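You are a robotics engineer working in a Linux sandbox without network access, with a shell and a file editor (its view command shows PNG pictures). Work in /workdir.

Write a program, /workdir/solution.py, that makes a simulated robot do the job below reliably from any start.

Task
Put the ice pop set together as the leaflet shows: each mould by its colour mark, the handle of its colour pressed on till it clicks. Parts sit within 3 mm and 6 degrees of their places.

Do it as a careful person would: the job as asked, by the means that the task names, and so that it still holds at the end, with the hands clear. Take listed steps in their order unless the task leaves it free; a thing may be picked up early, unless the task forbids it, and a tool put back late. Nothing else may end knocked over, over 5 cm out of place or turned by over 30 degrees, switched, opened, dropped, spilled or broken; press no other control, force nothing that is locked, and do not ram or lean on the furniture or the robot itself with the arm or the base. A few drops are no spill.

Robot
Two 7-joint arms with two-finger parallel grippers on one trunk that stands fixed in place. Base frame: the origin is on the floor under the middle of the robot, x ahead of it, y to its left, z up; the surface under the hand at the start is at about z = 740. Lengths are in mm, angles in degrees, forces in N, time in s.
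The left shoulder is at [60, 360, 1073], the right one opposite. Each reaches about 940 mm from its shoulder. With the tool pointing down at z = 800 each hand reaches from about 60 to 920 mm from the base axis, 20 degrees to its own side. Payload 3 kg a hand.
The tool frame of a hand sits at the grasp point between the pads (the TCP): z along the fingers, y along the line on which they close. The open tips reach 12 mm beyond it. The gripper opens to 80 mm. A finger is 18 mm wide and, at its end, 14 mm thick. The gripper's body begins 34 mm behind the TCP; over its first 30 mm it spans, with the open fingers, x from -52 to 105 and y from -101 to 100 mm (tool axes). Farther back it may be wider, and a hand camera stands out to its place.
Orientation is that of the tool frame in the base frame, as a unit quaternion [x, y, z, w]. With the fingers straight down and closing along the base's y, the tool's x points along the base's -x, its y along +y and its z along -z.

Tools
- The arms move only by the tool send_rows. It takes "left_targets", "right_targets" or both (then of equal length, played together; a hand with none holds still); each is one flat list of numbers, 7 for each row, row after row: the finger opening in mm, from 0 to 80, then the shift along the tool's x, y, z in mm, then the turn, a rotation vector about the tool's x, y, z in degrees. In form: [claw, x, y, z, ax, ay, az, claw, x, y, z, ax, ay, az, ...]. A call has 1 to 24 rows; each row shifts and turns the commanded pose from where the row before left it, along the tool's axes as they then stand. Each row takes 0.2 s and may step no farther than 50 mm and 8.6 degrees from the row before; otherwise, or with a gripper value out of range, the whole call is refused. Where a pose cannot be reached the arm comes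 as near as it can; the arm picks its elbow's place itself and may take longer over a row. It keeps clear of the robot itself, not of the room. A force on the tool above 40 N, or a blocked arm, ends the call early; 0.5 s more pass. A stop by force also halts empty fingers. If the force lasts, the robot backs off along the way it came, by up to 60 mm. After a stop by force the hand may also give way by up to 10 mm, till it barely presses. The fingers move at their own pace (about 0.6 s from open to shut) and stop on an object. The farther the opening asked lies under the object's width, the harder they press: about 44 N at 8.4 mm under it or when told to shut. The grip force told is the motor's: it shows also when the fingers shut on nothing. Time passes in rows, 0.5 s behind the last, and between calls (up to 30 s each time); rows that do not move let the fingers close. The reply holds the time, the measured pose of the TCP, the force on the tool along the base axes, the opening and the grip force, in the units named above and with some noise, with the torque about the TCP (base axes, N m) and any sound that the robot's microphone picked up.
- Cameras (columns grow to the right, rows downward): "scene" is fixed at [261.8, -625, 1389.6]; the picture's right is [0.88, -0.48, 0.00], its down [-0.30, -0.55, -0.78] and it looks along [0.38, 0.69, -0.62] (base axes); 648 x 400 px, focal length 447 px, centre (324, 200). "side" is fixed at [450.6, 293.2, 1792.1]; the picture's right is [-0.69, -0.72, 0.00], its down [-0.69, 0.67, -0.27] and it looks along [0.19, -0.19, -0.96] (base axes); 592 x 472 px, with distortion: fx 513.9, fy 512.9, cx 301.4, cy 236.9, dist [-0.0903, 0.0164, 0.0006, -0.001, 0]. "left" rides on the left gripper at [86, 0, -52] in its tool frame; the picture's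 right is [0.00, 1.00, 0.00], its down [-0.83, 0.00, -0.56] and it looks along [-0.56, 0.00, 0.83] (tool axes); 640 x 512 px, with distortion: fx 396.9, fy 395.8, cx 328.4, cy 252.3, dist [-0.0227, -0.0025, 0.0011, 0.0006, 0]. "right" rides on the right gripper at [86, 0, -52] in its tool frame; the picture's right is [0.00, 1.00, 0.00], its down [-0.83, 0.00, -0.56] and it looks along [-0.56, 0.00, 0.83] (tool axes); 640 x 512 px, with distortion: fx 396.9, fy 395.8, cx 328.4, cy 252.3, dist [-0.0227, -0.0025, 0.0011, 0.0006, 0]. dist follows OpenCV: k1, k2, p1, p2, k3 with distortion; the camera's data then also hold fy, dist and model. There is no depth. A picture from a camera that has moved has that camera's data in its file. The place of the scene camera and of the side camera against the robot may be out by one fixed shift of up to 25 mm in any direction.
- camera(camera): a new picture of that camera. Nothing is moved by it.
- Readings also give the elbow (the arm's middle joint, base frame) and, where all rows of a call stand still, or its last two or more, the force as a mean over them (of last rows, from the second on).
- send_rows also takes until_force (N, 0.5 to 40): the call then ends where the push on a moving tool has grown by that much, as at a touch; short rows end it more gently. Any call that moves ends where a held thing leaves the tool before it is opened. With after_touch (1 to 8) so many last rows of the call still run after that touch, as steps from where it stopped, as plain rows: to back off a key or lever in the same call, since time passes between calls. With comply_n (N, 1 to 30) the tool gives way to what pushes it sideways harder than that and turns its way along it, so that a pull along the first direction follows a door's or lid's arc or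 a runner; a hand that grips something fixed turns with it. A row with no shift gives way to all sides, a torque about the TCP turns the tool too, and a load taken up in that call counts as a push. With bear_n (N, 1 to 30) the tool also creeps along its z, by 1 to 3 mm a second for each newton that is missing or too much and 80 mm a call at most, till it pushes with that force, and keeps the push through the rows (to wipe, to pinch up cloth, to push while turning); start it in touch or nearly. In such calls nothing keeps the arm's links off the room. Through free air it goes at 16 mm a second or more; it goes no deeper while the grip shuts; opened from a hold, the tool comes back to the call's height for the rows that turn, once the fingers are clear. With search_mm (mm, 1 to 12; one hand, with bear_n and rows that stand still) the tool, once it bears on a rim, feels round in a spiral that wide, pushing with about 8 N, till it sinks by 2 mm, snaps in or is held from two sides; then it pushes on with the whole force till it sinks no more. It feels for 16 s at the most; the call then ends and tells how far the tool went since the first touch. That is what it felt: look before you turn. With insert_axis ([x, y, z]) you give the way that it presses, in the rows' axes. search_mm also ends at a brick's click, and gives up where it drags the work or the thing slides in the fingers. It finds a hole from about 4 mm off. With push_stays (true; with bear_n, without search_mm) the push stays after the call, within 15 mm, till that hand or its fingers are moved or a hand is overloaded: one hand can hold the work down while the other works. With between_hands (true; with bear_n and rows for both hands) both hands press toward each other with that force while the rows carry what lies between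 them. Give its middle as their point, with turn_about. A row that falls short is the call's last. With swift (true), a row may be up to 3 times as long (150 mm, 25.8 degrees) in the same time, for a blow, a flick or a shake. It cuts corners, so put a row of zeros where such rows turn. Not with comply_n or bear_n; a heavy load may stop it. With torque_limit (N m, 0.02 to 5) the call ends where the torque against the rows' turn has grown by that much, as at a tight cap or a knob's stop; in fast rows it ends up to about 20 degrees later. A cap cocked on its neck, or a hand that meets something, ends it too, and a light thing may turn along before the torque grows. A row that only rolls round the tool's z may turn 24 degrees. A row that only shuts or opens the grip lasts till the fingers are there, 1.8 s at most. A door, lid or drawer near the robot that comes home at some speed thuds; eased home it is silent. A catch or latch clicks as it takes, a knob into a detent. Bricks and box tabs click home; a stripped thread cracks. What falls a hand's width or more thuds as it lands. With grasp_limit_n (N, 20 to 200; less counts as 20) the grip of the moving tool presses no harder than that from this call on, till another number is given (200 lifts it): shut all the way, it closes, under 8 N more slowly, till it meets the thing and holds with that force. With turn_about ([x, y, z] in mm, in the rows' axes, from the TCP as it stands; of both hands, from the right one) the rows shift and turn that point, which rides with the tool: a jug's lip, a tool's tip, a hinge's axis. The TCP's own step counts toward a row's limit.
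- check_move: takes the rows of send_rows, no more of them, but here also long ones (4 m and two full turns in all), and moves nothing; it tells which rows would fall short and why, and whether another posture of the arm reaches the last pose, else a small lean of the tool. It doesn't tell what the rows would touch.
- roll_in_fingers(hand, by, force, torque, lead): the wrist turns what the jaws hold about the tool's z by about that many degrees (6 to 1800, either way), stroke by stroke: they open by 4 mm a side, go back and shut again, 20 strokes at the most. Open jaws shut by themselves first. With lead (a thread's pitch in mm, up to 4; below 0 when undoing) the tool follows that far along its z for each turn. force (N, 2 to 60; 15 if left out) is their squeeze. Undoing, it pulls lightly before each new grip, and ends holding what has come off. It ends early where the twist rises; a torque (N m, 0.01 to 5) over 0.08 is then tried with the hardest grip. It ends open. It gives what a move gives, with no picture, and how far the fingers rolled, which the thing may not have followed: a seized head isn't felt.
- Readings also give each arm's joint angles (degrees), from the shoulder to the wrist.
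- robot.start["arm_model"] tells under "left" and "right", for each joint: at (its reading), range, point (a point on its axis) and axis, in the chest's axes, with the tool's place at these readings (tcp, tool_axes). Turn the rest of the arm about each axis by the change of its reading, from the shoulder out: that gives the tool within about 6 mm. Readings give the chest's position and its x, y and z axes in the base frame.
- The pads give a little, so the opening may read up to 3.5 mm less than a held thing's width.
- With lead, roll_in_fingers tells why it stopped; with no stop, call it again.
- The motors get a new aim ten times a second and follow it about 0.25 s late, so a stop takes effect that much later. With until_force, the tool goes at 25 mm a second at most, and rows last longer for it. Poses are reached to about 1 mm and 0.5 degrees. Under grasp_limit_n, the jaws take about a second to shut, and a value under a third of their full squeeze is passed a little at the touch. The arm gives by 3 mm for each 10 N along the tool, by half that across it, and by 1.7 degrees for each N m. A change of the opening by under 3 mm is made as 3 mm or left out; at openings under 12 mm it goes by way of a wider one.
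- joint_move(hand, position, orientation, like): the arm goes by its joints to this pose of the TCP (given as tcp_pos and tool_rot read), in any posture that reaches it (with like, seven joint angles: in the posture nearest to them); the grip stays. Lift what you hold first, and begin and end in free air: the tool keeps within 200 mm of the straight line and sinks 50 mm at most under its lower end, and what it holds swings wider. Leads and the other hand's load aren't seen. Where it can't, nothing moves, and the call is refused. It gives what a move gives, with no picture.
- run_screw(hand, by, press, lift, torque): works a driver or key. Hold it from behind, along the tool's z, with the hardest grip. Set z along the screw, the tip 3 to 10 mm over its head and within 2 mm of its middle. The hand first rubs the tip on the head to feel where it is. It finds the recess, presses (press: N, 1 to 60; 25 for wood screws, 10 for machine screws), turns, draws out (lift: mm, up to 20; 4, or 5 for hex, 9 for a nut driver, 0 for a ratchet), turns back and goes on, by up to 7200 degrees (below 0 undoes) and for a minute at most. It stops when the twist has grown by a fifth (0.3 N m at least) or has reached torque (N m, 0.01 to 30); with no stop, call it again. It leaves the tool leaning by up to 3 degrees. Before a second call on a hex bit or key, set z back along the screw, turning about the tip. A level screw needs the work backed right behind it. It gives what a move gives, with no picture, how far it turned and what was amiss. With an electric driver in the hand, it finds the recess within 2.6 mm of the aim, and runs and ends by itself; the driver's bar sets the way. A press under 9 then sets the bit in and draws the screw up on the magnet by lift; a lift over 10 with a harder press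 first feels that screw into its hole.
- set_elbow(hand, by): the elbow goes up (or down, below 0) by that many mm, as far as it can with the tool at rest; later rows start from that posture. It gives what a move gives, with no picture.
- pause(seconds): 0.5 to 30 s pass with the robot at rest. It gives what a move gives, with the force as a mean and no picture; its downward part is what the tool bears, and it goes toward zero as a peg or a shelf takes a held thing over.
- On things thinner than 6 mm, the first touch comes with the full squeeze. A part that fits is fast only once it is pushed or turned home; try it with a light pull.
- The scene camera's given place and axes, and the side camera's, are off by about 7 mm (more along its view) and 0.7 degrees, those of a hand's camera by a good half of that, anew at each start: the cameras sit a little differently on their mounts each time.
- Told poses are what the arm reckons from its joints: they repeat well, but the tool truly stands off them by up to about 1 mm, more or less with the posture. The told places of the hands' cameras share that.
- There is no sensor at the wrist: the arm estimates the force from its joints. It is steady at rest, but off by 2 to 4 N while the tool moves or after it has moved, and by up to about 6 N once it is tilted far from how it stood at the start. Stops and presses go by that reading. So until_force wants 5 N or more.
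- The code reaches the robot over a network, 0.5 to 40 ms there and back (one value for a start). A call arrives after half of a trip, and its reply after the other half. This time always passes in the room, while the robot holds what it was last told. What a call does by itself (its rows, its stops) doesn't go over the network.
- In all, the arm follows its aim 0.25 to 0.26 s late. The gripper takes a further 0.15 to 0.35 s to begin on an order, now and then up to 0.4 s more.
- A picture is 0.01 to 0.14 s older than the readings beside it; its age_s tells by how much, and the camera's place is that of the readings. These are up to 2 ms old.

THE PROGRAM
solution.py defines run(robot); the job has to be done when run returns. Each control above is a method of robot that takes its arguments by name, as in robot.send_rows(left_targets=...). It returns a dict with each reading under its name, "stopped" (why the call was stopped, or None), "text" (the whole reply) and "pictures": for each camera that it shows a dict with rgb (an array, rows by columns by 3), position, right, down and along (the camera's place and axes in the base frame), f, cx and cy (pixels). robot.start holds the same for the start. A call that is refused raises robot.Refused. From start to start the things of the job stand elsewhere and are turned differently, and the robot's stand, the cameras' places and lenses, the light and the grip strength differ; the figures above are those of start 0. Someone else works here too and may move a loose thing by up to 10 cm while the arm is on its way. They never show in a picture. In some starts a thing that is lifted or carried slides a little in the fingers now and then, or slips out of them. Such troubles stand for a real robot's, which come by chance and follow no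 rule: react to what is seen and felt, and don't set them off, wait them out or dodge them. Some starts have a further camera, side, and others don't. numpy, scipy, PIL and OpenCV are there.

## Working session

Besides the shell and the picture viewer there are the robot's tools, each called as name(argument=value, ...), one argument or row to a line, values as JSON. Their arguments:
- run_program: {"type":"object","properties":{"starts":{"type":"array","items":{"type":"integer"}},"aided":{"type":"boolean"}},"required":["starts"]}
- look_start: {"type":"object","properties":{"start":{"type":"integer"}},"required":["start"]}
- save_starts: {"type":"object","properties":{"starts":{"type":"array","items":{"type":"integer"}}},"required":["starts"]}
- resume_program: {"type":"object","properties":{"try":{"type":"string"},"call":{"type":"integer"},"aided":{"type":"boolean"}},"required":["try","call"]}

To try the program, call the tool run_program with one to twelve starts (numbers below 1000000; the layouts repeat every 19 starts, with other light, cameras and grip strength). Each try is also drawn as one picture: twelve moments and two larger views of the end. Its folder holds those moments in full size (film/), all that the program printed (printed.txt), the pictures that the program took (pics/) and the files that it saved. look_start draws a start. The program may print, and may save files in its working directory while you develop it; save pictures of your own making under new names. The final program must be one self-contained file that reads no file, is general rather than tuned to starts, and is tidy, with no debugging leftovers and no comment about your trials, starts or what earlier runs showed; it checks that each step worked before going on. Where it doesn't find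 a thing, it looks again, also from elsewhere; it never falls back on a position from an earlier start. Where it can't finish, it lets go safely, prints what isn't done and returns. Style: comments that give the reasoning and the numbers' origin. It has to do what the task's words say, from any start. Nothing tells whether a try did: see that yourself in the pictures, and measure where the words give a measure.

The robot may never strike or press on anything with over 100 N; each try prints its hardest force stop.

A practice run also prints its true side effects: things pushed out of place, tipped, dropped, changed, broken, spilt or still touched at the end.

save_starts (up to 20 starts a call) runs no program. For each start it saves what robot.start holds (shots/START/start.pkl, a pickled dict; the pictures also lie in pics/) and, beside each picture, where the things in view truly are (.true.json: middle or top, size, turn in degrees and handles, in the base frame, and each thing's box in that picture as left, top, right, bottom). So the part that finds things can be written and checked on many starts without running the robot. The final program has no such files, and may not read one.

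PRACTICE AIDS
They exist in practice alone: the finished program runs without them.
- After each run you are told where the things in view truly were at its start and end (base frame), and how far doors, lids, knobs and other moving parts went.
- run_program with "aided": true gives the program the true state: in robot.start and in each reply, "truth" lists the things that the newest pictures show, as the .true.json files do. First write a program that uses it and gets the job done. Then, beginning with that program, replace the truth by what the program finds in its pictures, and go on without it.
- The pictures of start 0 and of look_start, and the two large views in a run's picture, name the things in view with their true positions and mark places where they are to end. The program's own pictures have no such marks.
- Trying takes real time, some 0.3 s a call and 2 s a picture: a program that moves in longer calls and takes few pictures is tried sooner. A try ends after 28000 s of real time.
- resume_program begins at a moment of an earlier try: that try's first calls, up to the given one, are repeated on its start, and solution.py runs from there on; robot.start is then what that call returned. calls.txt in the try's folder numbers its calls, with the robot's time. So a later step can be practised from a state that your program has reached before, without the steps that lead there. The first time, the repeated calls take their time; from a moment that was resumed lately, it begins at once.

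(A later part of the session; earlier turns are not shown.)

```bash
cd /workdir && cat src/a_*.py src/b_*.py src/c_*.py
```

```text
"""Put the ice pop set together: six moulds into the stand, then a handle clicked onto each.

The program keeps a model of the table. Parts are found by fitting their outlines to the colour
patches in the hand cameras' pictures; grasps, hand-overs and paths are checked against the model
before the arms move; and each step is checked by sight, by the jaws' opening or by sound.

Lengths are in mm, angles in degrees, forces in N. A pose is a 4 x 4 matrix. A box is the 4 x 4
matrix that maps the cube [-1, 1]^3 onto it, so `pose @ box` moves it.
"""
import functools
import itertools
from types import SimpleNamespace

import cv2
import numpy as np
from scipy import ndimage
from scipy.optimize import least_squares, linear_sum_assignment
from scipy.sparse.csgraph import dijkstra
from scipy.spatial.transform import Rotation

inv = np.linalg.inv
norm = np.linalg.norm


# ---------------------------------------------------------------------------------------------
# Geometry
# ---------------------------------------------------------------------------------------------

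def twist(six):
    """Pose(s) from a shift and a rotation vector."""
    six = np.asarray(six, float)
    out = np.tile(np.eye(4), six.shape[:-1] + (1, 1))
    turned = Rotation.from_rotvec(six[..., 3:].reshape(-1, 3), degrees=True).as_matrix()
    out[..., :3, :3] = turned.reshape(six.shape[:-1] + (3, 3))
    out[..., :3, 3] = six[..., :3]
    return out


def untwist(pose):
    """Shift and rotation vector of pose(s)."""
    vector = Rotation.from_matrix(pose[..., :3, :3].reshape(-1, 3, 3)).as_rotvec(degrees=True)
    return np.concatenate([pose[..., :3, 3], vector.reshape(pose.shape[:-2] + (3,))], -1)


def shift(x=0., y=0., z=0.):
    return twist([x, y, z, 0, 0, 0])


def turn(x=0., y=0., z=0.):
    return twist([0, 0, 0, x, y, z])


def frame(axes, origin):
    """Pose from three axes that are at right angles but for rounding."""
    out = shift(*origin)
    out[:3, :3] = Rotation.from_matrix(np.transpose(axes)).as_matrix()
    return out


def flat(x, y, yaw):
    """Pose of something that stands on the table."""
    return twist([x, y, TABLE, 0, 0, yaw])


def moved(pose, points):
    return points @ np.swapaxes(pose[..., :3, :3], -1, -2) + pose[..., None, :3, 3]


def unit(vector):
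    return vector / np.maximum(norm(vector, axis=-1, keepdims=True), 1e-9)


def apart(a, b):
    """Distance and angle between two poses."""
    six = untwist(inv(a) @ b)
    return norm(six[..., :3], axis=-1), norm(six[..., 3:], axis=-1)


CUBE = np.array(list(itertools.product((-1., 1.), repeat=3)))


def box(x0, x1, y0, y1, z0, z1):
    out = np.diag([abs(x1 - x0) / 2, abs(y1 - y0) / 2, abs(z1 - z0) / 2, 1])
    out[:3, 3] = (x0 + x1) / 2, (y0 + y1) / 2, (z0 + z1) / 2
    return out


def slab(width, depth, z0, z1):
    return box(-width / 2, width / 2, -depth / 2, depth / 2, z0, z1)


def grown(boxes, by):
    half = norm(boxes[:, :3, :3], axis=1)
    return boxes * np.c_[1 + by / half, np.ones(len(boxes))][:, None]


def clearance(groups, others, far=25.):
    """Least gap between each group of boxes (groups x boxes x 4 x 4) and the other boxes.

    Below zero it is the depth of the overlap; gaps over `far` count as `far`. The gap of two boxes
    is the widest one along their 15 separating axes, which never overstates the true distance.
    """
    out = np.full(len(groups), float(far))
    if not len(others) or not len(groups):
        return out
    half = norm(others[:, :3, :3], axis=1)
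    axes = others[:, :3, :3] / half[:, None]
    offsets = np.einsum('bij,bi->bj', axes, others[:, :3, 3])
    for first in range(0, len(groups), 400):
        chunk = groups[first:first + 400]
        local = np.tensordot(chunk[..., :3, 3], axes, ([2], [1])) - offsets
        rough = norm(np.maximum(np.abs(local) - half, 0), axis=-1)
        group, own, other = np.nonzero(rough - norm(chunk[..., :3, :3], axis=(2, 3))[..., None] < far)
        a, b = chunk[group, own], others[other]
        a_axes, b_axes = unit(np.swapaxes(a[:, :3, :3], 1, 2)), np.swapaxes(axes[other], 1, 2)
        crossed = np.cross(a_axes[:, :, None], b_axes[:, None]).reshape(-1, 9, 3)
        crossed = np.where(norm(crossed, axis=-1, keepdims=True) > 1e-4, unit(crossed), a_axes[:, :1])
        tests = np.concatenate([a_axes, b_axes, crossed], 1)
        gaps = (np.abs(tests @ (a[:, :3, 3:] - b[:, :3, 3:]))[..., 0]
                - np.abs(tests @ a[:, :3, :3]).sum(-1) - np.abs(tests @ b[:, :3, :3]).sum(-1))
        np.minimum.at(out, first + group, gaps.max(1))
    return out


def first_hit(origin, rays, boxes):
    """Where each ray from `origin` first meets a box, in multiples of the ray (inf: nowhere)."""
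    out = np.full(len(rays), np.inf)
    for back in inv(boxes) if len(boxes) else []:
        start = back[:3, :3] @ origin + back[:3, 3]
        steps = back[:3, :3] @ rays.T + 1e-12
        low, high = (-1 - start[:, None]) / steps, (1 - start[:, None]) / steps
        enter, leave = np.minimum(low, high).max(0), np.maximum(low, high).min(0)
        out = np.where((enter < leave) & (enter > 0), np.minimum(out, enter), out)
    return out



# ---------------------------------------------------------------------------------------------
# The set and the gripper. All sizes were measured in close pictures of the hand cameras.
# ---------------------------------------------------------------------------------------------

TABLE = 740.
# The table, and walls just short of the cupboards at its ends and of the wall behind it.
ROOM = np.array([box(0, 1500, -1200, 1200, TABLE - 200, TABLE), box(1100, 1500, -1200, 1200, 0, 2000),
                 box(150, 1500, 740, 1200, 0, 2000), box(150, 1500, -1200, -740, 0, 2000)])
OVER_TABLE = [(300, 1000), (-560, 720), (TABLE + 2, TABLE + 150)]
# The room that the racks, the tray and the parts may fill, and the room of the leaflet behind them.
SET_ROOM, LEAFLET_ROOM = box(450, 900, -600, 700, TABLE, TABLE + 120), box(840, 1100, -280, 350, TABLE, TABLE + 270)

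# The leaflet's steps 2 and 3 put the moulds in in this order, and steps 4 and 5 the handles.
COLOURS = ('yellow', 'orange', 'red', 'purple', 'blue', 'green')
# Lowest and highest hue and least saturation, with the grey table taken as white. Gloss pales the
# parts, so the limits lie just above the saturation of the cream leaflet and the white stand.
HUES = {'red': (-16, 13, .24), 'orange': (13, 37, .25), 'yellow': (37, 66, .27), 'green': (101, 145, .18),
        'teal': (168, 198, .35), 'blue': (201, 234, .22), 'purple': (255, 315, .18)}


def rack(foot, top, height, thickness, pitch, hole):
    """Boxes of a foot plate, two end walls and a top plate with two rows of three holes."""
    xs = [-top[0] / 2, *(k * pitch[0] + side * hole[0] / 2 for k in (-1, 0, 1) for side in (-1, 1)), top[0] / 2]
    ys = [-top[1] / 2, *(k * pitch[1] + side * hole[1] / 2 for k in (-.5, .5) for side in (-1, 1)), top[1] / 2]
    return np.array([slab(*foot, 0, 4), box(xs[0], xs[0] + 4, ys[0], ys[-1], 0, height),
                     box(xs[-1] - 4, xs[-1], ys[0], ys[-1], 0, height)]
                    + [box(xs[0], xs[-1], *ys[k:k + 2], height - thickness, height) for k in (0, 2, 4)]
                    + [box(*xs[k:k + 2], ys[0], ys[-1], height - thickness, height) for k in (0, 2, 4, 6)])


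STAND_HEIGHT, DRAINER_HEIGHT, TRAY_HEIGHT = 70., 66., 14.
STAND = rack((236, 132), (224, 116), STAND_HEIGHT, 15, (72, 58), (47.4, 27.4))
DRAINER = rack((240, 150), (230, 130), DRAINER_HEIGHT, 12, (80, 70), (15, 6.5))
HOLES = np.array([[x, y, STAND_HEIGHT] for y in (29, -29) for x in (-72, 0, 72)])
MARKS = np.array([[x, y, STAND_HEIGHT] for y in (52, -52) for x in (-72, 0, 72)])
MARK_SIZE = (28, 8)
# The leaflet is an A3 board that leans back at 62 degrees from its foot, with a prop behind it.
BOARD_SIZE = (420, 297)
BOARD = turn(x=62)
LEAFLET = np.array([BOARD @ box(-213, 213, -3, 300, -60, 3), box(-213, 213, 70, 196, 0, 130),
                    box(-213, 213, 135, 180, 0, 266)])

# The gripper in its tool frame: palm, its upper half, the box on its back, the camera, its rod and the wrist.
GRIPPER = np.array([box(-21, 21, -101, 101, -62, -34), box(-30, 30, -103, 103, -100, -62),
                    box(-53, -29, -17, 17, -87, -49), shift(93, 0, -68) @ turn(y=-34) @ slab(28, 27, -14, 14),
                    shift(56, 0, -87) @ turn(y=-22) @ slab(60, 12, -6, 6), box(-45, 45, -45, 45, -190, -100),
                    box(-32, 32, -104, 104, -160, -100)])
# One finger with its pad's face at y = 0: the tip, then the shank that slopes outwards.
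FINGER = np.array([box(-9, 9, 0, 15, -8, 12), box(-10, 10, 3, 21, -16, -8), box(-10.5, 10.5, 6, 26, -35, -16)])
HAND_CAMERA = frame([[0, 1, 0], [-.827, 0, -.562], [-.562, 0, .827]], [86, 0, -52])
# Round a part the jaws open 6 mm a side, some four times the error of sight. They come to it, and
# leave it, on a straight line that is long enough to take the fingertips clear of it.
PLAY = 12.
STANDOFF = 55.


def gripper(*openings):
    """Boxes of the gripper with its fingers at each of the openings (numbers, or arrays of them)."""
    ones = [twist(np.multiply.outer(opening, [0, .5, 0, 0, 0, 0]))[..., None, :, :] @ FINGER for opening in openings]
    body = np.broadcast_to(GRIPPER, np.shape(openings[0]) + GRIPPER.shape)
    return np.concatenate(ones + [turn(z=180) @ one for one in ones] + [body], -3)


def rounded(width, depth, radius, z):
    """Corners of a level rectangle with rounded corners."""
    angles = np.radians([quarter + step for quarter in (0, 90, 180, 270) for step in (0, 30, 60, 90)])
    centres = np.repeat([[1, 1], [-1, 1], [-1, -1], [1, -1]], 4, 0) * (np.array([width, depth]) / 2 - radius)
    return np.c_[centres + radius * np.c_[np.cos(angles), np.sin(angles)], np.full(16, z)]


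def blade(thickness, *profile):
    """Corners of a flat piece from its widths at several heights."""
    return np.array([[x * width / 2, y * thickness / 2, z] for width, z in profile for x in (1, -1) for y in (1, -1)])


# How the jaws can close on a part: along its y, x or z.
ACROSS_DEPTH, ACROSS_WIDTH = turn(y=180), turn(z=90) @ turn(y=180)
ACROSS_HEIGHT = frame([[0, -1, 0], [0, 0, 1], [-1, 0, 0]], [0, 0, 0])


class Shape:
    """A kind of part. Its origin is its middle, z points up once it is in place, x is its wide side.
    Half a turn about z leaves both kinds as they are.

    pieces: convex pieces for the outline; boxes: the same, roughly; seat: height of its middle over
    the stand's top when it is in place; gaps: how far above that it may be let go; hover: how far
    above that it clears its neighbours; holds: rows of (where the pads touch, how the jaws close,
    width there, first and last lean about the jaws' line, how far the TCP may stay back, cost).
    """

    def __init__(self, name, pieces, boxes, seat, gaps, hover, holds):
        self.name, self.pieces, self.boxes = name, pieces, np.array(boxes)
        self.seat, self.gaps, self.hover = seat, gaps, hover
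        self.points = self.spread_points()
        # A grasp is the tool's pose in the part's frame. Hand-overs use only the plain ones.
        grasps = np.rec.array(
            [(turn(z=half) @ shift(*spot) @ across @ turn(y=lean) @ turn(z=flip) @ shift(z=-back),
              width, back, cost + back / 40, back == backs[0] and lean % 30 == 0)
             for spot, across, width, (first, last), backs, cost in holds
             for half, flip, lean, back in itertools.product((0, 180), (0, 180), range(first, last + 1, 15), backs)],
            dtype=[('pose', float, (4, 4)), ('width', float), ('back', float), ('cost', float), ('plain', bool)])
        self.grasps = grasps[clearance(grasps.pose[:, None] @ gripper(grasps.width + 4), self.boxes) > .5]

    def spread_points(self):
        """160 points spread evenly over the body, for the coarse search."""
        spread = []
        for body in self.boxes:
            counts = np.maximum(2, np.round(np.diag(body)[:3] / 3.)).astype(int)
            grid = np.array(list(itertools.product(*(np.linspace(-.9, .9, n) for n in counts))))
            spread.append(moved(body, grid[np.abs(grid).max(1) > .89]))
        spread = np.vstack(spread)
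        chosen, distance = [0], np.inf
        while len(chosen) < 160:
            distance = np.minimum(distance, norm(spread - spread[chosen[-1]], axis=1))
            chosen.append(distance.argmax())
        return spread[chosen]


# A tapered cup with a straight collar, and the flange that rests on the stand. It is let go while
# the taper still has play in the hole, so that it centres itself instead of dragging the stand.
MOULD = Shape('mould',
              [np.vstack([rounded(36, 18, 2.7, -45), rounded(46, 26, 4.6, 4.5), rounded(46, 26, 4.6, 45)]),
               np.vstack([rounded(52, 32.4, 5, 17), rounded(52, 32.4, 5, 20)])],
              [slab(40, 21, -45, -22), slab(44, 25, -22, 0), slab(46, 26, 0, 45), slab(52, 32, 17, 20)],
              seat=-17., gaps=(14, 20, 26, 32), hover=110.,
              holds=[((0, 0, 34), ACROSS_WIDTH, 46, (0, 105), (0, 8, 11, 14), 0),
                     ((0, 0, 35), ACROSS_DEPTH, 26, (0, 105), (0, 8), 0),
                     ((0, 0, 2), ACROSS_WIDTH, 46, (60, 135), (0, 10, 15), .3),
                     ((0, 0, 2), ACROSS_DEPTH, 26, (60, 135), (0, 8), .3),
                     ((0, 0, -32), ACROSS_WIDTH, 42, (75, 180), (0, 5), .6),
                     ((0, 0, -32), ACROSS_DEPTH, 23, (75, 180), (0, 5), .4)])
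# Stick, plug, cap and tab. Faces hold better than edges; the cap's end is for tight corners.
HANDLE = Shape('handle',
               [blade(3, (6, -53), (12, -47), (12, 4)),
                np.vstack([rounded(36.4, 17, 3, 3), rounded(41, 21.4, 5, 5.3), rounded(41, 21.4, 5, 10.2)]),
                np.vstack([rounded(54, 33.8, 5.3, 10), rounded(54, 33.8, 5.3, 13)]),
                blade(8, (18, 13), (24, 44.5), (19, 50), (9, 52.7))],
               [slab(12, 3, -53, 3), slab(41, 21, 3, 10), slab(53, 33, 10, 13), slab(23, 8, 13, 52)],
               seat=19., gaps=(0,), hover=125.,
               holds=[((0, 0, 37), ACROSS_DEPTH, 8, (0, 105), (0, 6), 0),
                      ((0, 0, 35), ACROSS_WIDTH, 23, (0, 120), (0, 5, 8, 10), .6),
                      *(((0, 0, z), across, width, (60, 180), (0, 6), cost) for z in (-14, -27, -40)
                        for across, width, cost in ((ACROSS_DEPTH, 3, .1), (ACROSS_WIDTH, 12, .4))),
                      ((23, 0, 8), ACROSS_HEIGHT, 10, (-90, 90), (3, 6), .8)])

# ---------------------------------------------------------------------------------------------
# Seeing
# ---------------------------------------------------------------------------------------------

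# A true fit scores about 0.9 or more; shadows and gloss can take that down to 0.75.
GOOD_FIT, FAIR_FIT = .88, .7


class Camera:
    """What is learnt about a hand camera: its colour cast and how it sits on its mount."""

    def __init__(self):
        self.gains = None
        self.error = np.zeros(6)
< truncated lines 297-472 >
...copy(), -stiffness @ six, 0, 0, []
        for sight in sights:
            points, targets, normals, tried = sight.edges(pieces, pose, within)
            view = sight.view
            to_camera = inv(view.pose) @ pivot
            levers = moved(twist(six) @ fixed, points)
            local = moved(to_camera, levers)
            misses = ((targets - view.pixels(local)) * normals).sum(1)
            scaled = normals * view.focal / local[:, 2:]
            rates = np.c_[scaled, -(scaled * local[:, :2]).sum(1) / local[:, 2]] @ to_camera[:3, :3]
            rates = np.c_[rates, np.cross(levers - six[:3], rates) * np.pi / 180]
            left = misses - rates[:, :3] @ axes.T @ sight.offset
            weights = sight.weight / (1 + (left / max(.7, within / 3)) ** 2)
            block, push = rates.T @ (rates * weights[:, None]), rates.T @ (weights * misses)
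            # The view's own offset is eliminated here and follows from the pose's step below.
            give = inv(block[:3, :3] + np.eye(3) / sight.slack ** 2 + axes.T @ view.firmness @ axes)
            normal += block - block[:, :3] @ give @ block[:3]
            pull += push - block[:, :3] @ give @ push[:3]
            links.append((sight, give, block[:3], push[:3]))
            close += (np.abs(left) < np.maximum(1.5, .5 * view.focal[0] / local[:, 2])).sum()
            sought += tried
        step = np.linalg.solve(normal, pull)
        six = six + step
        for sight, give, block, push in links:
            sight.offset = axes @ give @ (push - block @ step)
    for sight, _, block, _ in links if anchor else ():
        sight.view.told, sight.view.firmness = shift(*-sight.offset) @ sight.view.told, axes @ block[:, :3] @ axes.T
    return pivot @ twist(six) @ fixed, close / max(sought, 30)


def agreement(shape, pose, sights):
    """How well a pose explains the colour patches (0 to 1), and how much of the part shows, in mm^2."""
    shown, missing, beyond = np.sum([sight.overlap(shape, pose) for sight in sights], 0)
    return shown / (shown + missing + beyond + 1), shown


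def likely_spots(sights, region):
    """Middles of the places in the region where several views agree on the colour, largest first."""
    axes = [np.arange(low, high, 6.) for low, high in region]
    grid = np.stack(np.meshgrid(*axes, indexing='ij'), -1).reshape(-1, 3)
    shows = []
    for sight in sights:
        pixels = sight.view.project(grid)
        wide = cv2.dilate(sight.mask.astype(np.uint8), np.ones((7, 7), np.uint8)) > 0
        shows.append(sight.view.inside(pixels) & sight.view.at(wide, pixels))
    chosen = np.flatnonzero(np.sum(shows, 0) >= 2)
    votes = np.zeros(len(chosen))
    for sight, shown in zip(sights, shows):
        seen = sight.view.sees(grid[chosen], sight.blockers) & ~sight.view.at(sight.unsure, sight.view.project(grid[chosen]))
        votes += np.where(shown[chosen], 1., -2.) * seen
    solid = np.zeros(len(grid))
    solid[chosen] = np.where(votes >= 2, votes, 0)
    solid = solid.reshape([len(axis) for axis in axes])
    labels, count = ndimage.label(solid, np.ones((3, 3, 3)))
    names = np.arange(1, count + 1)
    names = names[np.argsort(-ndimage.sum(solid, labels, names))]
    return [np.array(region)[:, 0] + 6 * np.array(ndimage.center_of_mass(solid, labels, name))
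            for name in names[:3] if (labels == name).sum() >= 12]


def coarse_poses(shape, spot, sights):
    """The best few poses near a spot, from many orientations pulled onto the colour patches."""
    poses = shift(*spot) @ np.array(
        [turn(z=yaw) @ turn(x=tilt) @ turn(z=roll) for tilt, yaws, rolls in
         ((0, 1, 8), (45, 8, 4), (85, 16, 4), (108, 16, 4), (145, 6, 3), (180, 1, 4))
         for yaw in np.arange(yaws) * 360 / yaws for roll in np.arange(rolls) * 180 / rolls])
    prepared = []
    for sight in sights:
        view = sight.view
        origin, middle = view.pose[:3, 3], view.project(spot[None])[0]
        scale = norm(spot - origin) / view.focal[0]
        _, patches, stats, centres = cv2.connectedComponentsWithStats(sight.mask.astype(np.uint8))
        near = np.flatnonzero((norm(centres - middle, axis=1) * scale < 55) & (stats[:, 4] * scale ** 2 > 40))
        pixels = np.argwhere(np.isin(patches, near[near > 0]))[:, ::-1]
        if len(pixels) < 40:
            continue
        # For each pixel the nearest one of the colour, and (coarser) the depth of what may hide the part.
        nearest = np.stack(ndimage.distance_transform_edt(~sight.mask, return_distances=False, return_indices=True)[::-1], -1)
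        coarse = np.stack(np.meshgrid(*(np.arange(0, size + 3, 4) for size in view.size)), -1)
        front = first_hit(origin, view.rays(coarse.reshape(-1, 2)), sight.blockers).reshape(coarse.shape[:2])
        prepared.append((len(pixels), sight, pixels[np.linspace(0, len(pixels) - 1, 60).astype(int)], nearest, front))
    prepared = sorted(prepared, key=lambda entry: -entry[0])[:4]
    if not prepared:
        return []
    for keep in (300, 300, 300, 100, 100, 100, 40, 40, 40, 40, 40, 16):
        normal, pull, cost = np.tile(np.diag([.3] * 3 + [.1] * 3), (len(poses), 1, 1)), np.zeros((len(poses), 6)), 0
        for _, sight, pixels, nearest, front in prepared:
            view = sight.view
            to_camera = inv(view.pose) @ poses
            local = moved(to_camera, shape.points)
            drawn = view.pixels(local)
            cell = np.clip(drawn / 4 + .5, 0, np.array(front.shape[::-1]) - 1).astype(int)
            seen = view.inside(drawn) & ~view.at(sight.unsure, drawn) & (front[cell[..., 1], cell[..., 0]] > local[..., 2] - 4)
            # Points of the part are pulled into the patch, and pixels of the patch pull their nearest point.
            closest = ((drawn ** 2).sum(-1)[:, None] - 2 * pixels @ np.swapaxes(drawn, 1, 2)).argmin(2)
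            which = np.c_[np.tile(np.arange(len(shape.points)), (len(poses), 1)), closest]
            local = np.take_along_axis(local, which[..., None], 1)
            goals = np.concatenate([view.at(nearest, drawn), np.broadcast_to(pixels, closest.shape + (2,))], 1)
            gaps = (goals - view.pixels(local)) / view.focal * local[..., 2:]
            misses = np.maximum(0, norm(gaps, axis=-1) - np.r_[np.full(len(shape.points), .7), np.full(len(pixels), 2.5)])
            counts = np.c_[seen, np.full(closest.shape, 2.5)]
            cost = cost + (counts * np.log1p((misses / 2) ** 2)).sum(1)
            weights = counts * np.where(misses > 0, 1, .02) / (1 + (misses / 10) ** 2)
            ways = unit(gaps)
            rates = np.concatenate([ways, -(ways * local[..., :2]).sum(-1, keepdims=True) / local[..., 2:]], -1) @ to_camera[:, :3, :3]
            rates = np.concatenate([rates, np.cross(shape.points[which], rates) * np.pi / 180], -1)
            normal += np.swapaxes(rates, 1, 2) @ (rates * weights[..., None])
            pull += (rates * (weights * misses)[..., None]).sum(1)
        cost = cost + 20 * np.maximum(0, TABLE - 3 - moved(poses, shape.points)[..., 2].min(1))
        poses = (poses @ twist(np.linalg.solve(normal, pull[..., None])[..., 0] * 1.3))[np.argsort(cost)[:keep]]
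    distinct = []
    for pose in poses:
        if all(change(pose, other) > 10 for other in distinct):
            distinct.append(pose)
    return distinct[:4]


def change(pose, other):
    """Roughly how far any point of a part moves between two poses, half turns about z aside."""
    distance, angle = apart(pose, np.array([other, other @ turn(z=180)]))
    return (distance + angle * .7).min()


def best_fit(shape, guesses, sights, **options):
    """Refine the guesses until one fits well. Returns the best pose and its score (0 to 1), or (None, 0)."""
    best, best_score = None, 0.
    for guess in guesses:
        pose, on_edges = refine(shape.pieces, guess, sights, **options)
        explained, area = agreement(shape, pose, sights)
        # From the side a part shows 2000 to 4000 mm^2; a glimpse of under 400 proves little.
        score = explained * (.5 + .5 * on_edges) * min(1, area / 400)
        if score > best_score:
            best, best_score = pose, score
        if best_score > GOOD_FIT:
            break
    return best, best_score


def search(shape, sights):
    """The part's pose anywhere on the table and its score, or (None, 0)."""
    best = (None, 0.)
    for spot in likely_spots(sights, OVER_TABLE):
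        near = [sight for sight in sights if sight.view.inside(sight.view.project(spot[None]), -40)[0]]
        best = max(best, best_fit(shape, coarse_poses(shape, spot, near), near), key=lambda fit: fit[1])
        if best[1] > GOOD_FIT:
            break
    return best


PLAN_GRID = np.stack(np.meshgrid(np.arange(350, 1000, 2.5), np.arange(-650, 650, 2.5), indexing='ij'), -1)


def plan_map(views, name, height):
    """The table seen from above at a height: how many views show a pixel of that mask at each place."""
    points = np.dstack([PLAN_GRID, np.full(PLAN_GRID.shape[:2], TABLE + height)]).reshape(-1, 3)
    total = np.zeros(len(points), np.float32)
    for view in views:
        pixels = view.project(points)
        total += view.inside(pixels) & view.at(view.masks[name], pixels)
    return total.reshape(PLAN_GRID.shape[:2])


def match_plan(layers):
    """Place on the table at which the rectangles of all layers collect most of their maps.

    layers: (map, [(x, y, width, depth, weight), ...]). The pattern must be the same after half a turn.
    """
    cells = np.stack(np.meshgrid(*[np.arange(-60, 61) * 2.5] * 2, indexing='ij'), -1)
    best = (-np.inf,)
    for yaw in np.arange(0, 180, 2.):
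        local = cells @ turn(z=yaw)[:2, :2]
        total = 0
        for image, rectangles in layers:
            kernel = sum(weight * np.clip((np.array([width, depth]) / 2 - np.abs(local - [x, y])).min(-1) / 2.5 + .5, 0, 1)
                         for x, y, width, depth, weight in rectangles)
            total = total + cv2.filter2D(image, -1, kernel.astype(np.float32), borderType=cv2.BORDER_CONSTANT)
        best = max(best, (total.max(), *PLAN_GRID.reshape(-1, 2)[total.argmax()], yaw))
    return flat(*best[1:])


MARK_PIECES = [mark + [[x * MARK_SIZE[0] / 2, y * MARK_SIZE[1] / 2, 0] for x in (1, -1) for y in (1, -1)] for mark in MARKS]
FOOT_PIECES = [np.vstack([rounded(240, 150, 2, 0), rounded(240, 150, 2, 3.5)])]
# Stand and drainer lie flat on the table: only their place and turn are unknown.
ON_TABLE = (20, 20, .3, .1, .1, 10)


def spot_stand(views):
    """Rough pose of the stand: six coloured marks, each with a white rim."""
    colour = [(x, y, width, depth, weight) for x, y, _ in MARKS for width, depth, weight in ((30, 10, 1.5), (56, 14, -.5))]
    white = [(x, y, 30, 10, .5) for x in (-36, 36, -101, 101) for y in (52, -52)] + [(0, 0, 220, 14, .25)]
    return match_plan([(plan_map(views, 'any', STAND_HEIGHT), colour), (plan_map(views, 'pale', STAND_HEIGHT), white)])


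def spot_drainer(views, stand):
    """Rough pose of the drainer: its teal foot plate, which cannot show where its dark top is."""
    foot, top = plan_map(views, 'teal', 3), plan_map(views, 'teal', DRAINER_HEIGHT)
    # The stand's foot is teal as well, and so are its prints on the leaflet.
    for place in (stand @ slab(256, 152, 0, 4), LEAFLET_ROOM):
        foot[(np.abs(moved(inv(place), np.dstack([PLAN_GRID, np.zeros(foot.shape)]))[..., :2]) < 1).all(-1)] = 0
    return match_plan([(foot, [(0, 0, 240, 150, 1.5), (0, 0, 256, 166, -.5)]), (top, [(0, 0, 230, 130, -1)])])


def spot_leaflet(views, blockers):
    """Pose of the leaflet's foot: where the rim of its white board is brighter than what lies beside it."""
    width, length = BOARD_SIZE
    along, up = np.linspace(-width / 2 + 15, width / 2 - 15, 20), np.linspace(15, length - 15, 10)
    rim = np.array([[x, 0, 0, 0, -1, 0] for x in along] + [[x, length, 0, 0, 1, 0] for x in along]
                   + [[side * width / 2, y, 0, side, 0, 0] for side in (1, -1) for y in up])
    whites = [np.log(cv2.blur(view.rgb.min(2).astype(np.float32), (3, 3)) + 20) for view in views]
    # It faces the robot from behind the stand. A coarse grid over all such places, then finer ones.
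    best = np.array([880., 30, -90])
    for span, steps, gap in (((150, 200, 24), (31, 41, 13), 8), ((12, 80, 4), (9, 41, 9), 4), ((3, 4, 1), (7, 9, 5), 2)):
        places = best + np.array(list(itertools.product(*map(np.linspace, np.negative(span), span, steps))))
        boards = twist(np.insert(places, [2, 2, 2], [TABLE, 0, 0], 1)) @ BOARD
        score = 0
        for view, white in zip(views, whites):
            inner, outer = (view.pixels(moved(inv(view.pose) @ boards, rim[:, :3] + way * rim[:, 3:])) for way in (-gap, gap))
            covered = view.silhouette([moved(one, CUBE) for one in (*view.robot, *blockers)], np.eye(4), grow=4)
            seen = view.inside(inner) & view.inside(outer) & ~view.at(covered, inner) & ~view.at(covered, outer)
            score = score + (seen * np.clip(view.at(white, inner) - view.at(white, outer), -.25, .25)).sum(1)
        best = places[score.argmax()]
    return flat(*best)


def read_marks(stand, sights):
    """The hole that belongs to each colour, or None unless each mark shows a colour of its own."""
    counts = np.zeros((len(COLOURS), len(MARKS)))
    for sight in sights:
        for number, mark in enumerate(MARKS):
            points = moved(stand, mark + [[x, y, .5] for x in range(-10, 11, 4) for y in (-1.5, 1.5)])
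            pixels = sight.view.project(points[sight.view.sees(points, sight.blockers)])
            counts[:, number] += [sight.view.at(sight.view.masks[colour], pixels).sum() for colour in COLOURS]
    colours, holes = linear_sum_assignment(counts, maximize=True)
    if (counts[colours, holes] > np.maximum(5, .3 * counts[:, holes].sum(0))).sum() < 5:
        return None
    return {COLOURS[colour]: HOLES[hole] for colour, hole in zip(colours, holes)}


def calibrate(camera, stand, sights):
    """Find how the camera sits on its mount from its views of the stand's marks; returns the stand."""
    for reach in (12, 6, 3, 3):
        found = [(sight.view, *sight.edges(MARK_PIECES, stand, reach)[:3]) for sight in sights]

        def misses(six_six):
            error, place = twist(six_six[:6]), stand @ twist([*six_six[6:8], 0, 0, 0, six_six[8]])
            off = [((view.pixels(moved(inv(view.told @ error) @ place, points)) - targets) * normals).sum(1)
                   for view, points, targets, normals in found]
            # The mount is out by about 4 mm and 0.4 degrees. As the arm's own error is the same for
            # all points of a view, the many points must not outweigh that.
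            return np.concatenate([np.concatenate(off) * .15, six_six[:6] / [4, 4, 6, .4, .4, .4] * .5])

        answer = least_squares(misses, np.r_[camera.error, 0, 0, 0], loss='soft_l1', f_scale=.3).x
        camera.error = answer[:6]
        stand = stand @ twist([*answer[6:8], 0, 0, 0, answer[8]])
    return stand
```

```bash
cd /workdir && sed -n 1,195p src/c_vision.py
```

```text
# ---------------------------------------------------------------------------------------------
# Seeing
# ---------------------------------------------------------------------------------------------

# A true fit scores about 0.9 or more; shadows and gloss can take that down to 0.75.
GOOD_FIT, FAIR_FIT = .88, .7


class Camera:
    """What is learnt about a hand camera: its colour cast and how it sits on its mount."""

    def __init__(self):
        self.gains = None
        self.error = np.zeros(6)


class View:
    """One picture, freed of distortion and colour cast, with the boxes of the robot's own parts and
    the (part, pose) of what its hands held at that time."""

    def __init__(self, picture, camera, robot, loads=()):
        self.camera, self.robot, self.loads = camera, robot, loads
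        self.told = frame([picture['right'], picture['down'], picture['along']], picture['position'])
        self.focal = np.array([picture['f'], picture.get('fy', picture['f'])])
        self.centre = np.array([picture['cx'], picture['cy']])
        lens = np.array([[self.focal[0], 0, self.centre[0]], [0, self.focal[1], self.centre[1]], [0, 0, 1]])
        rgb = cv2.undistort(np.ascontiguousarray(picture['rgb']), lens, np.array(picture.get('dist', np.zeros(5)), float))
        self.size = np.array(rgb.shape[1::-1])
        self.firmness = np.zeros((3, 3))      # how firmly a fit to the stand has fixed its place
        if camera.gains is None:
            # A camera's first picture looks down, so most of its pale pixels are grey table.
            high, low = rgb.max(2), rgb.min(2)
            grey = np.median(rgb[(low > .7 * high) & (high > 50) & (high < 230)], 0)
            camera.gains = grey.mean() / grey
        self.rgb = np.clip(rgb * camera.gains, 0, 255).astype(np.uint8)
        hue, saturation, value = cv2.split(cv2.cvtColor(
            cv2.GaussianBlur(self.rgb.astype(np.float32) / 255, (0, 0), .8), cv2.COLOR_RGB2HSV))
        hue = (hue + 30) % 360 - 30
        # The least chroma, 4 % of full scale, is above the grain in dark shadows.
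        self.masks = {name: (hue > low) & (hue <= high) & (saturation > least) & (saturation * value > .04)
                      for name, (low, high, least) in HUES.items()}
        # The drainer's grey is bluish, but its chroma stays under 8 %.
        self.masks['blue'] &= (saturation > .42) | (saturation * value > .1)
        self.masks['dark'] = value < .12
        self.masks['any'] = np.any([self.masks[colour] for colour in COLOURS], 0)
        self.masks['pale'] = (saturation < .2) & (value > .45)

    @property
    def pose(self):
        return self.told @ twist(self.camera.error)

    def pixels(self, local):
        return local[..., :2] / np.maximum(local[..., 2:], 5) * self.focal + self.centre

    def project(self, points):
        return self.pixels(moved(inv(self.pose), points))

    def rays(self, pixels):
        return np.c_[(pixels - self.centre) / self.focal, np.ones(len(pixels))] @ self.pose[:3, :3].T

    def inside(self, pixels, border=4):
        return ((pixels > border) & (pixels < self.size - 1 - border)).all(-1)

    def sees(self, points, blockers):
        """Which points are in the picture and not behind one of the boxes."""
        seen = self.inside(self.project(points))
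        origin = self.pose[:3, 3]
        seen[seen] = first_hit(origin, points[seen] - origin, blockers) > .995
        return seen

    def at(self, image, pixels):
        column, row = np.moveaxis(np.clip(np.round(pixels), 0, self.size - 1).astype(int), -1, 0)
        return image[row, column]

    def silhouette(self, pieces, pose, grow=0):
        image = np.zeros(self.size[::-1], np.uint8)
        for piece in pieces:
            corners = np.clip(self.project(moved(pose, piece)), -2000, 3000)
            cv2.fillConvexPoly(image, cv2.convexHull(np.round(corners * 8).astype(np.int32)), 1, shift=3)
        return cv2.dilate(image, np.ones((2 * grow + 1,) * 2, np.uint8)) > 0


class Sight:
    """A view prepared for one thing: the pixels of its colour, what may hide it, and the pixels
    that tell nothing because something else of the same colour is there. `slack` is how far the
    view's place may be out (the arms are true to about 1 mm), `offset` how far the thing
    therefore seems shifted in it, and `weight` how much each of its edge points counts."""

    def __init__(self, view, colour, blockers, twins=(), slack=1.):
        self.view, self.blockers, self.slack = view, blockers, slack
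        self.offset, self.weight = np.zeros(3), .3
        self.twins = np.zeros(view.size[::-1], bool)
        for pieces, pose in twins:
            self.twins |= view.silhouette(pieces, pose, grow=3)
        self.mask = view.masks[colour] & ~self.twins
        self.unsure = self.twins | (view.masks['any'] & ~view.masks[colour])
        self.soft = cv2.GaussianBlur(view.masks[colour].astype(np.float32), (0, 0), .8)

    def outline(self, pieces, pose):
        """Points of the visible outline, 3 px apart: in the thing's frame, in the picture, and normals."""
        to_camera = inv(self.view.pose) @ pose
        hulls, found = [], []
        for piece in pieces:
            local = moved(to_camera, piece)
            if local[:, 2].min() < 20:
                continue
            corners = self.view.pixels(local)
            start = cv2.convexHull(corners.astype(np.float32), returnPoints=False)[:, 0]
            end = np.roll(start, -1)
            sides = corners[end] - corners[start]
            lengths, normals = norm(sides, axis=1), unit(sides[:, ::-1] * [1, -1])
            hulls.append((normals, (normals * corners[start]).sum(1)))
            ends = np.cumsum(lengths)
            way = np.arange(1.5, ends[-1], max(3, ends[-1] / 250))
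            side = np.searchsorted(ends, way)
            share = (1 - (ends[side] - way) / lengths[side])[:, None]
            points = piece[start[side]] * (1 - share) + piece[end[side]] * share
            found.append(np.c_[points, self.view.pixels(moved(to_camera, points)), normals[side]])
        kept = [np.zeros((0, 7))]
        for own, rows in enumerate(found):
            for normals, offsets in hulls[:own] + hulls[own + 1:]:
                for out in (0, 3):
                    rows = rows[((rows[:, 3:5] + out * rows[:, 5:]) @ normals.T - offsets).max(1) > .3]
            kept.append(rows)
        rows = np.vstack(kept)
        rows = rows[self.view.sees(moved(pose, rows[:, :3]), self.blockers)
                    & ~self.view.at(self.twins, rows[:, 3:5] + 2 * rows[:, 5:])]
        return rows[:, :3], rows[:, 3:5], rows[:, 5:]

    def edges(self, pieces, pose, reach):
        """Outline points, where the picture has their edge, its normals, and how many were sought."""
        points, pixels, normals = self.outline(pieces, shift(*self.offset) @ pose)

        def across(image, steps):
            spots = pixels[:, None] + steps[..., None] * normals[:, None]
            return ndimage.map_coordinates(image, [spots[..., 1], spots[..., 0]], float, order=1, mode='nearest')

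        # The nearest place where the colour ends ...
        steps = np.arange(-reach - .5, reach + .6, .5)
        mask = across(self.soft, steps[None])
        fall = mask[:, :-2] - mask[:, 2:]
        best = np.argmax(np.minimum(fall, .4) - np.abs(steps[1:-1]) * .003 + fall * .1, 1)
        rough = steps[1:-1][best]
        # ... and, finer than a pixel, where the inner and the outer colour are mixed half and half.
        colours = np.stack([across(self.view.rgb[..., k], rough[:, None] + np.arange(-3, 3.1, .5))
                            for k in range(3)], -1)
        outer = colours[:, -2:].mean(1, keepdims=True)
        contrast = colours[:, :2].mean(1, keepdims=True) - outer
        share = np.clip(((colours - outer) * contrast).sum(-1) / np.maximum((contrast ** 2).sum(-1), 1), 0, 1)
        fine = np.where(norm(contrast[:, 0], axis=1) > 25, np.clip(share.sum(1) * .5 - 3.25, -1.5, 1.5), 0)
        good = fall[np.arange(len(best)), best] > .28
        return points[good], (pixels + (rough + fine)[:, None] * normals)[good], normals[good], len(points)

    def overlap(self, shape, pose):
        """Areas in mm^2: where the part shows as expected, where it is missing, and what sticks out."""
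        view, pose = self.view, shift(*self.offset) @ pose
        origin = view.pose[:3, 3]
        depth = (inv(view.pose) @ pose)[2, 3]
        if depth < 40:
            return np.zeros(3)
        drawn = view.silhouette(shape.pieces, pose)
        # Deep shadow tells nothing, nor does a gleam that has the colour all round it.
        filled = self.mask.astype(np.uint8)
        cv2.drawContours(filled, cv2.findContours(filled, cv2.RETR_EXTERNAL, cv2.CHAIN_APPROX_SIMPLE)[0], -1, 1, cv2.FILLED)
        core = ndimage.binary_erosion(drawn) & (filled == 0) & ~self.unsure & ~view.masks['dark']
        missing = np.argwhere(core[::2, ::2])[:, ::-1] * 2
        rays = view.rays(missing)
        hidden = first_hit(origin, rays, self.blockers) < np.minimum(first_hit(origin, rays, pose @ shape.boxes), depth + 55)
        shown = drawn & self.mask
        _, patches = cv2.connectedComponents(self.mask.astype(np.uint8))
        beyond = ~view.silhouette(shape.pieces, pose, grow=2) & np.isin(patches, np.unique(patches[shown]))
        return np.array([shown.sum(), 4 * (~hidden & view.inside(missing)).sum(), beyond.sum()]) * (depth / view.focal[0]) ** 2


def refine(pieces, pose, sights, reach=8., spread=(20, 20, 20, 20, 20, 20), pivot=None, anchor=False):
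    """Fit a pose so that the outline lies on the pictures' edges.

    `spread` says how far the pose may be out, along and about the axes of `pivot`. With `anchor`
    each view is then moved to agree with it, so that later fits are measured from this thing.
    Returns the pose and the share of the visible outline that has its edge within 1.5 px or 0.5 mm.
    """
    pivot = pose if pivot is None else pivot
    fixed, six = inv(pivot) @ pose, np.zeros(6)
    stiffness, axes = np.diag(1 / np.square(spread)), pivot[:3, :3]
    for sight in sights:
        sight.offset = np.zeros(3)
    for count in range(9):
        pose = pivot @ twist(six) @ fixed
        within = max(3., reach * .65 ** count)
        normal, pull, close, sought, links = stiffness.copy(), -stiffness @ six, 0, 0, []
        for sight in sights:
            points, targets, normals, tried = sight.edges(pieces, pose, within)
            view = sight.view
            to_camera = inv(view.pose) @ pivot
```

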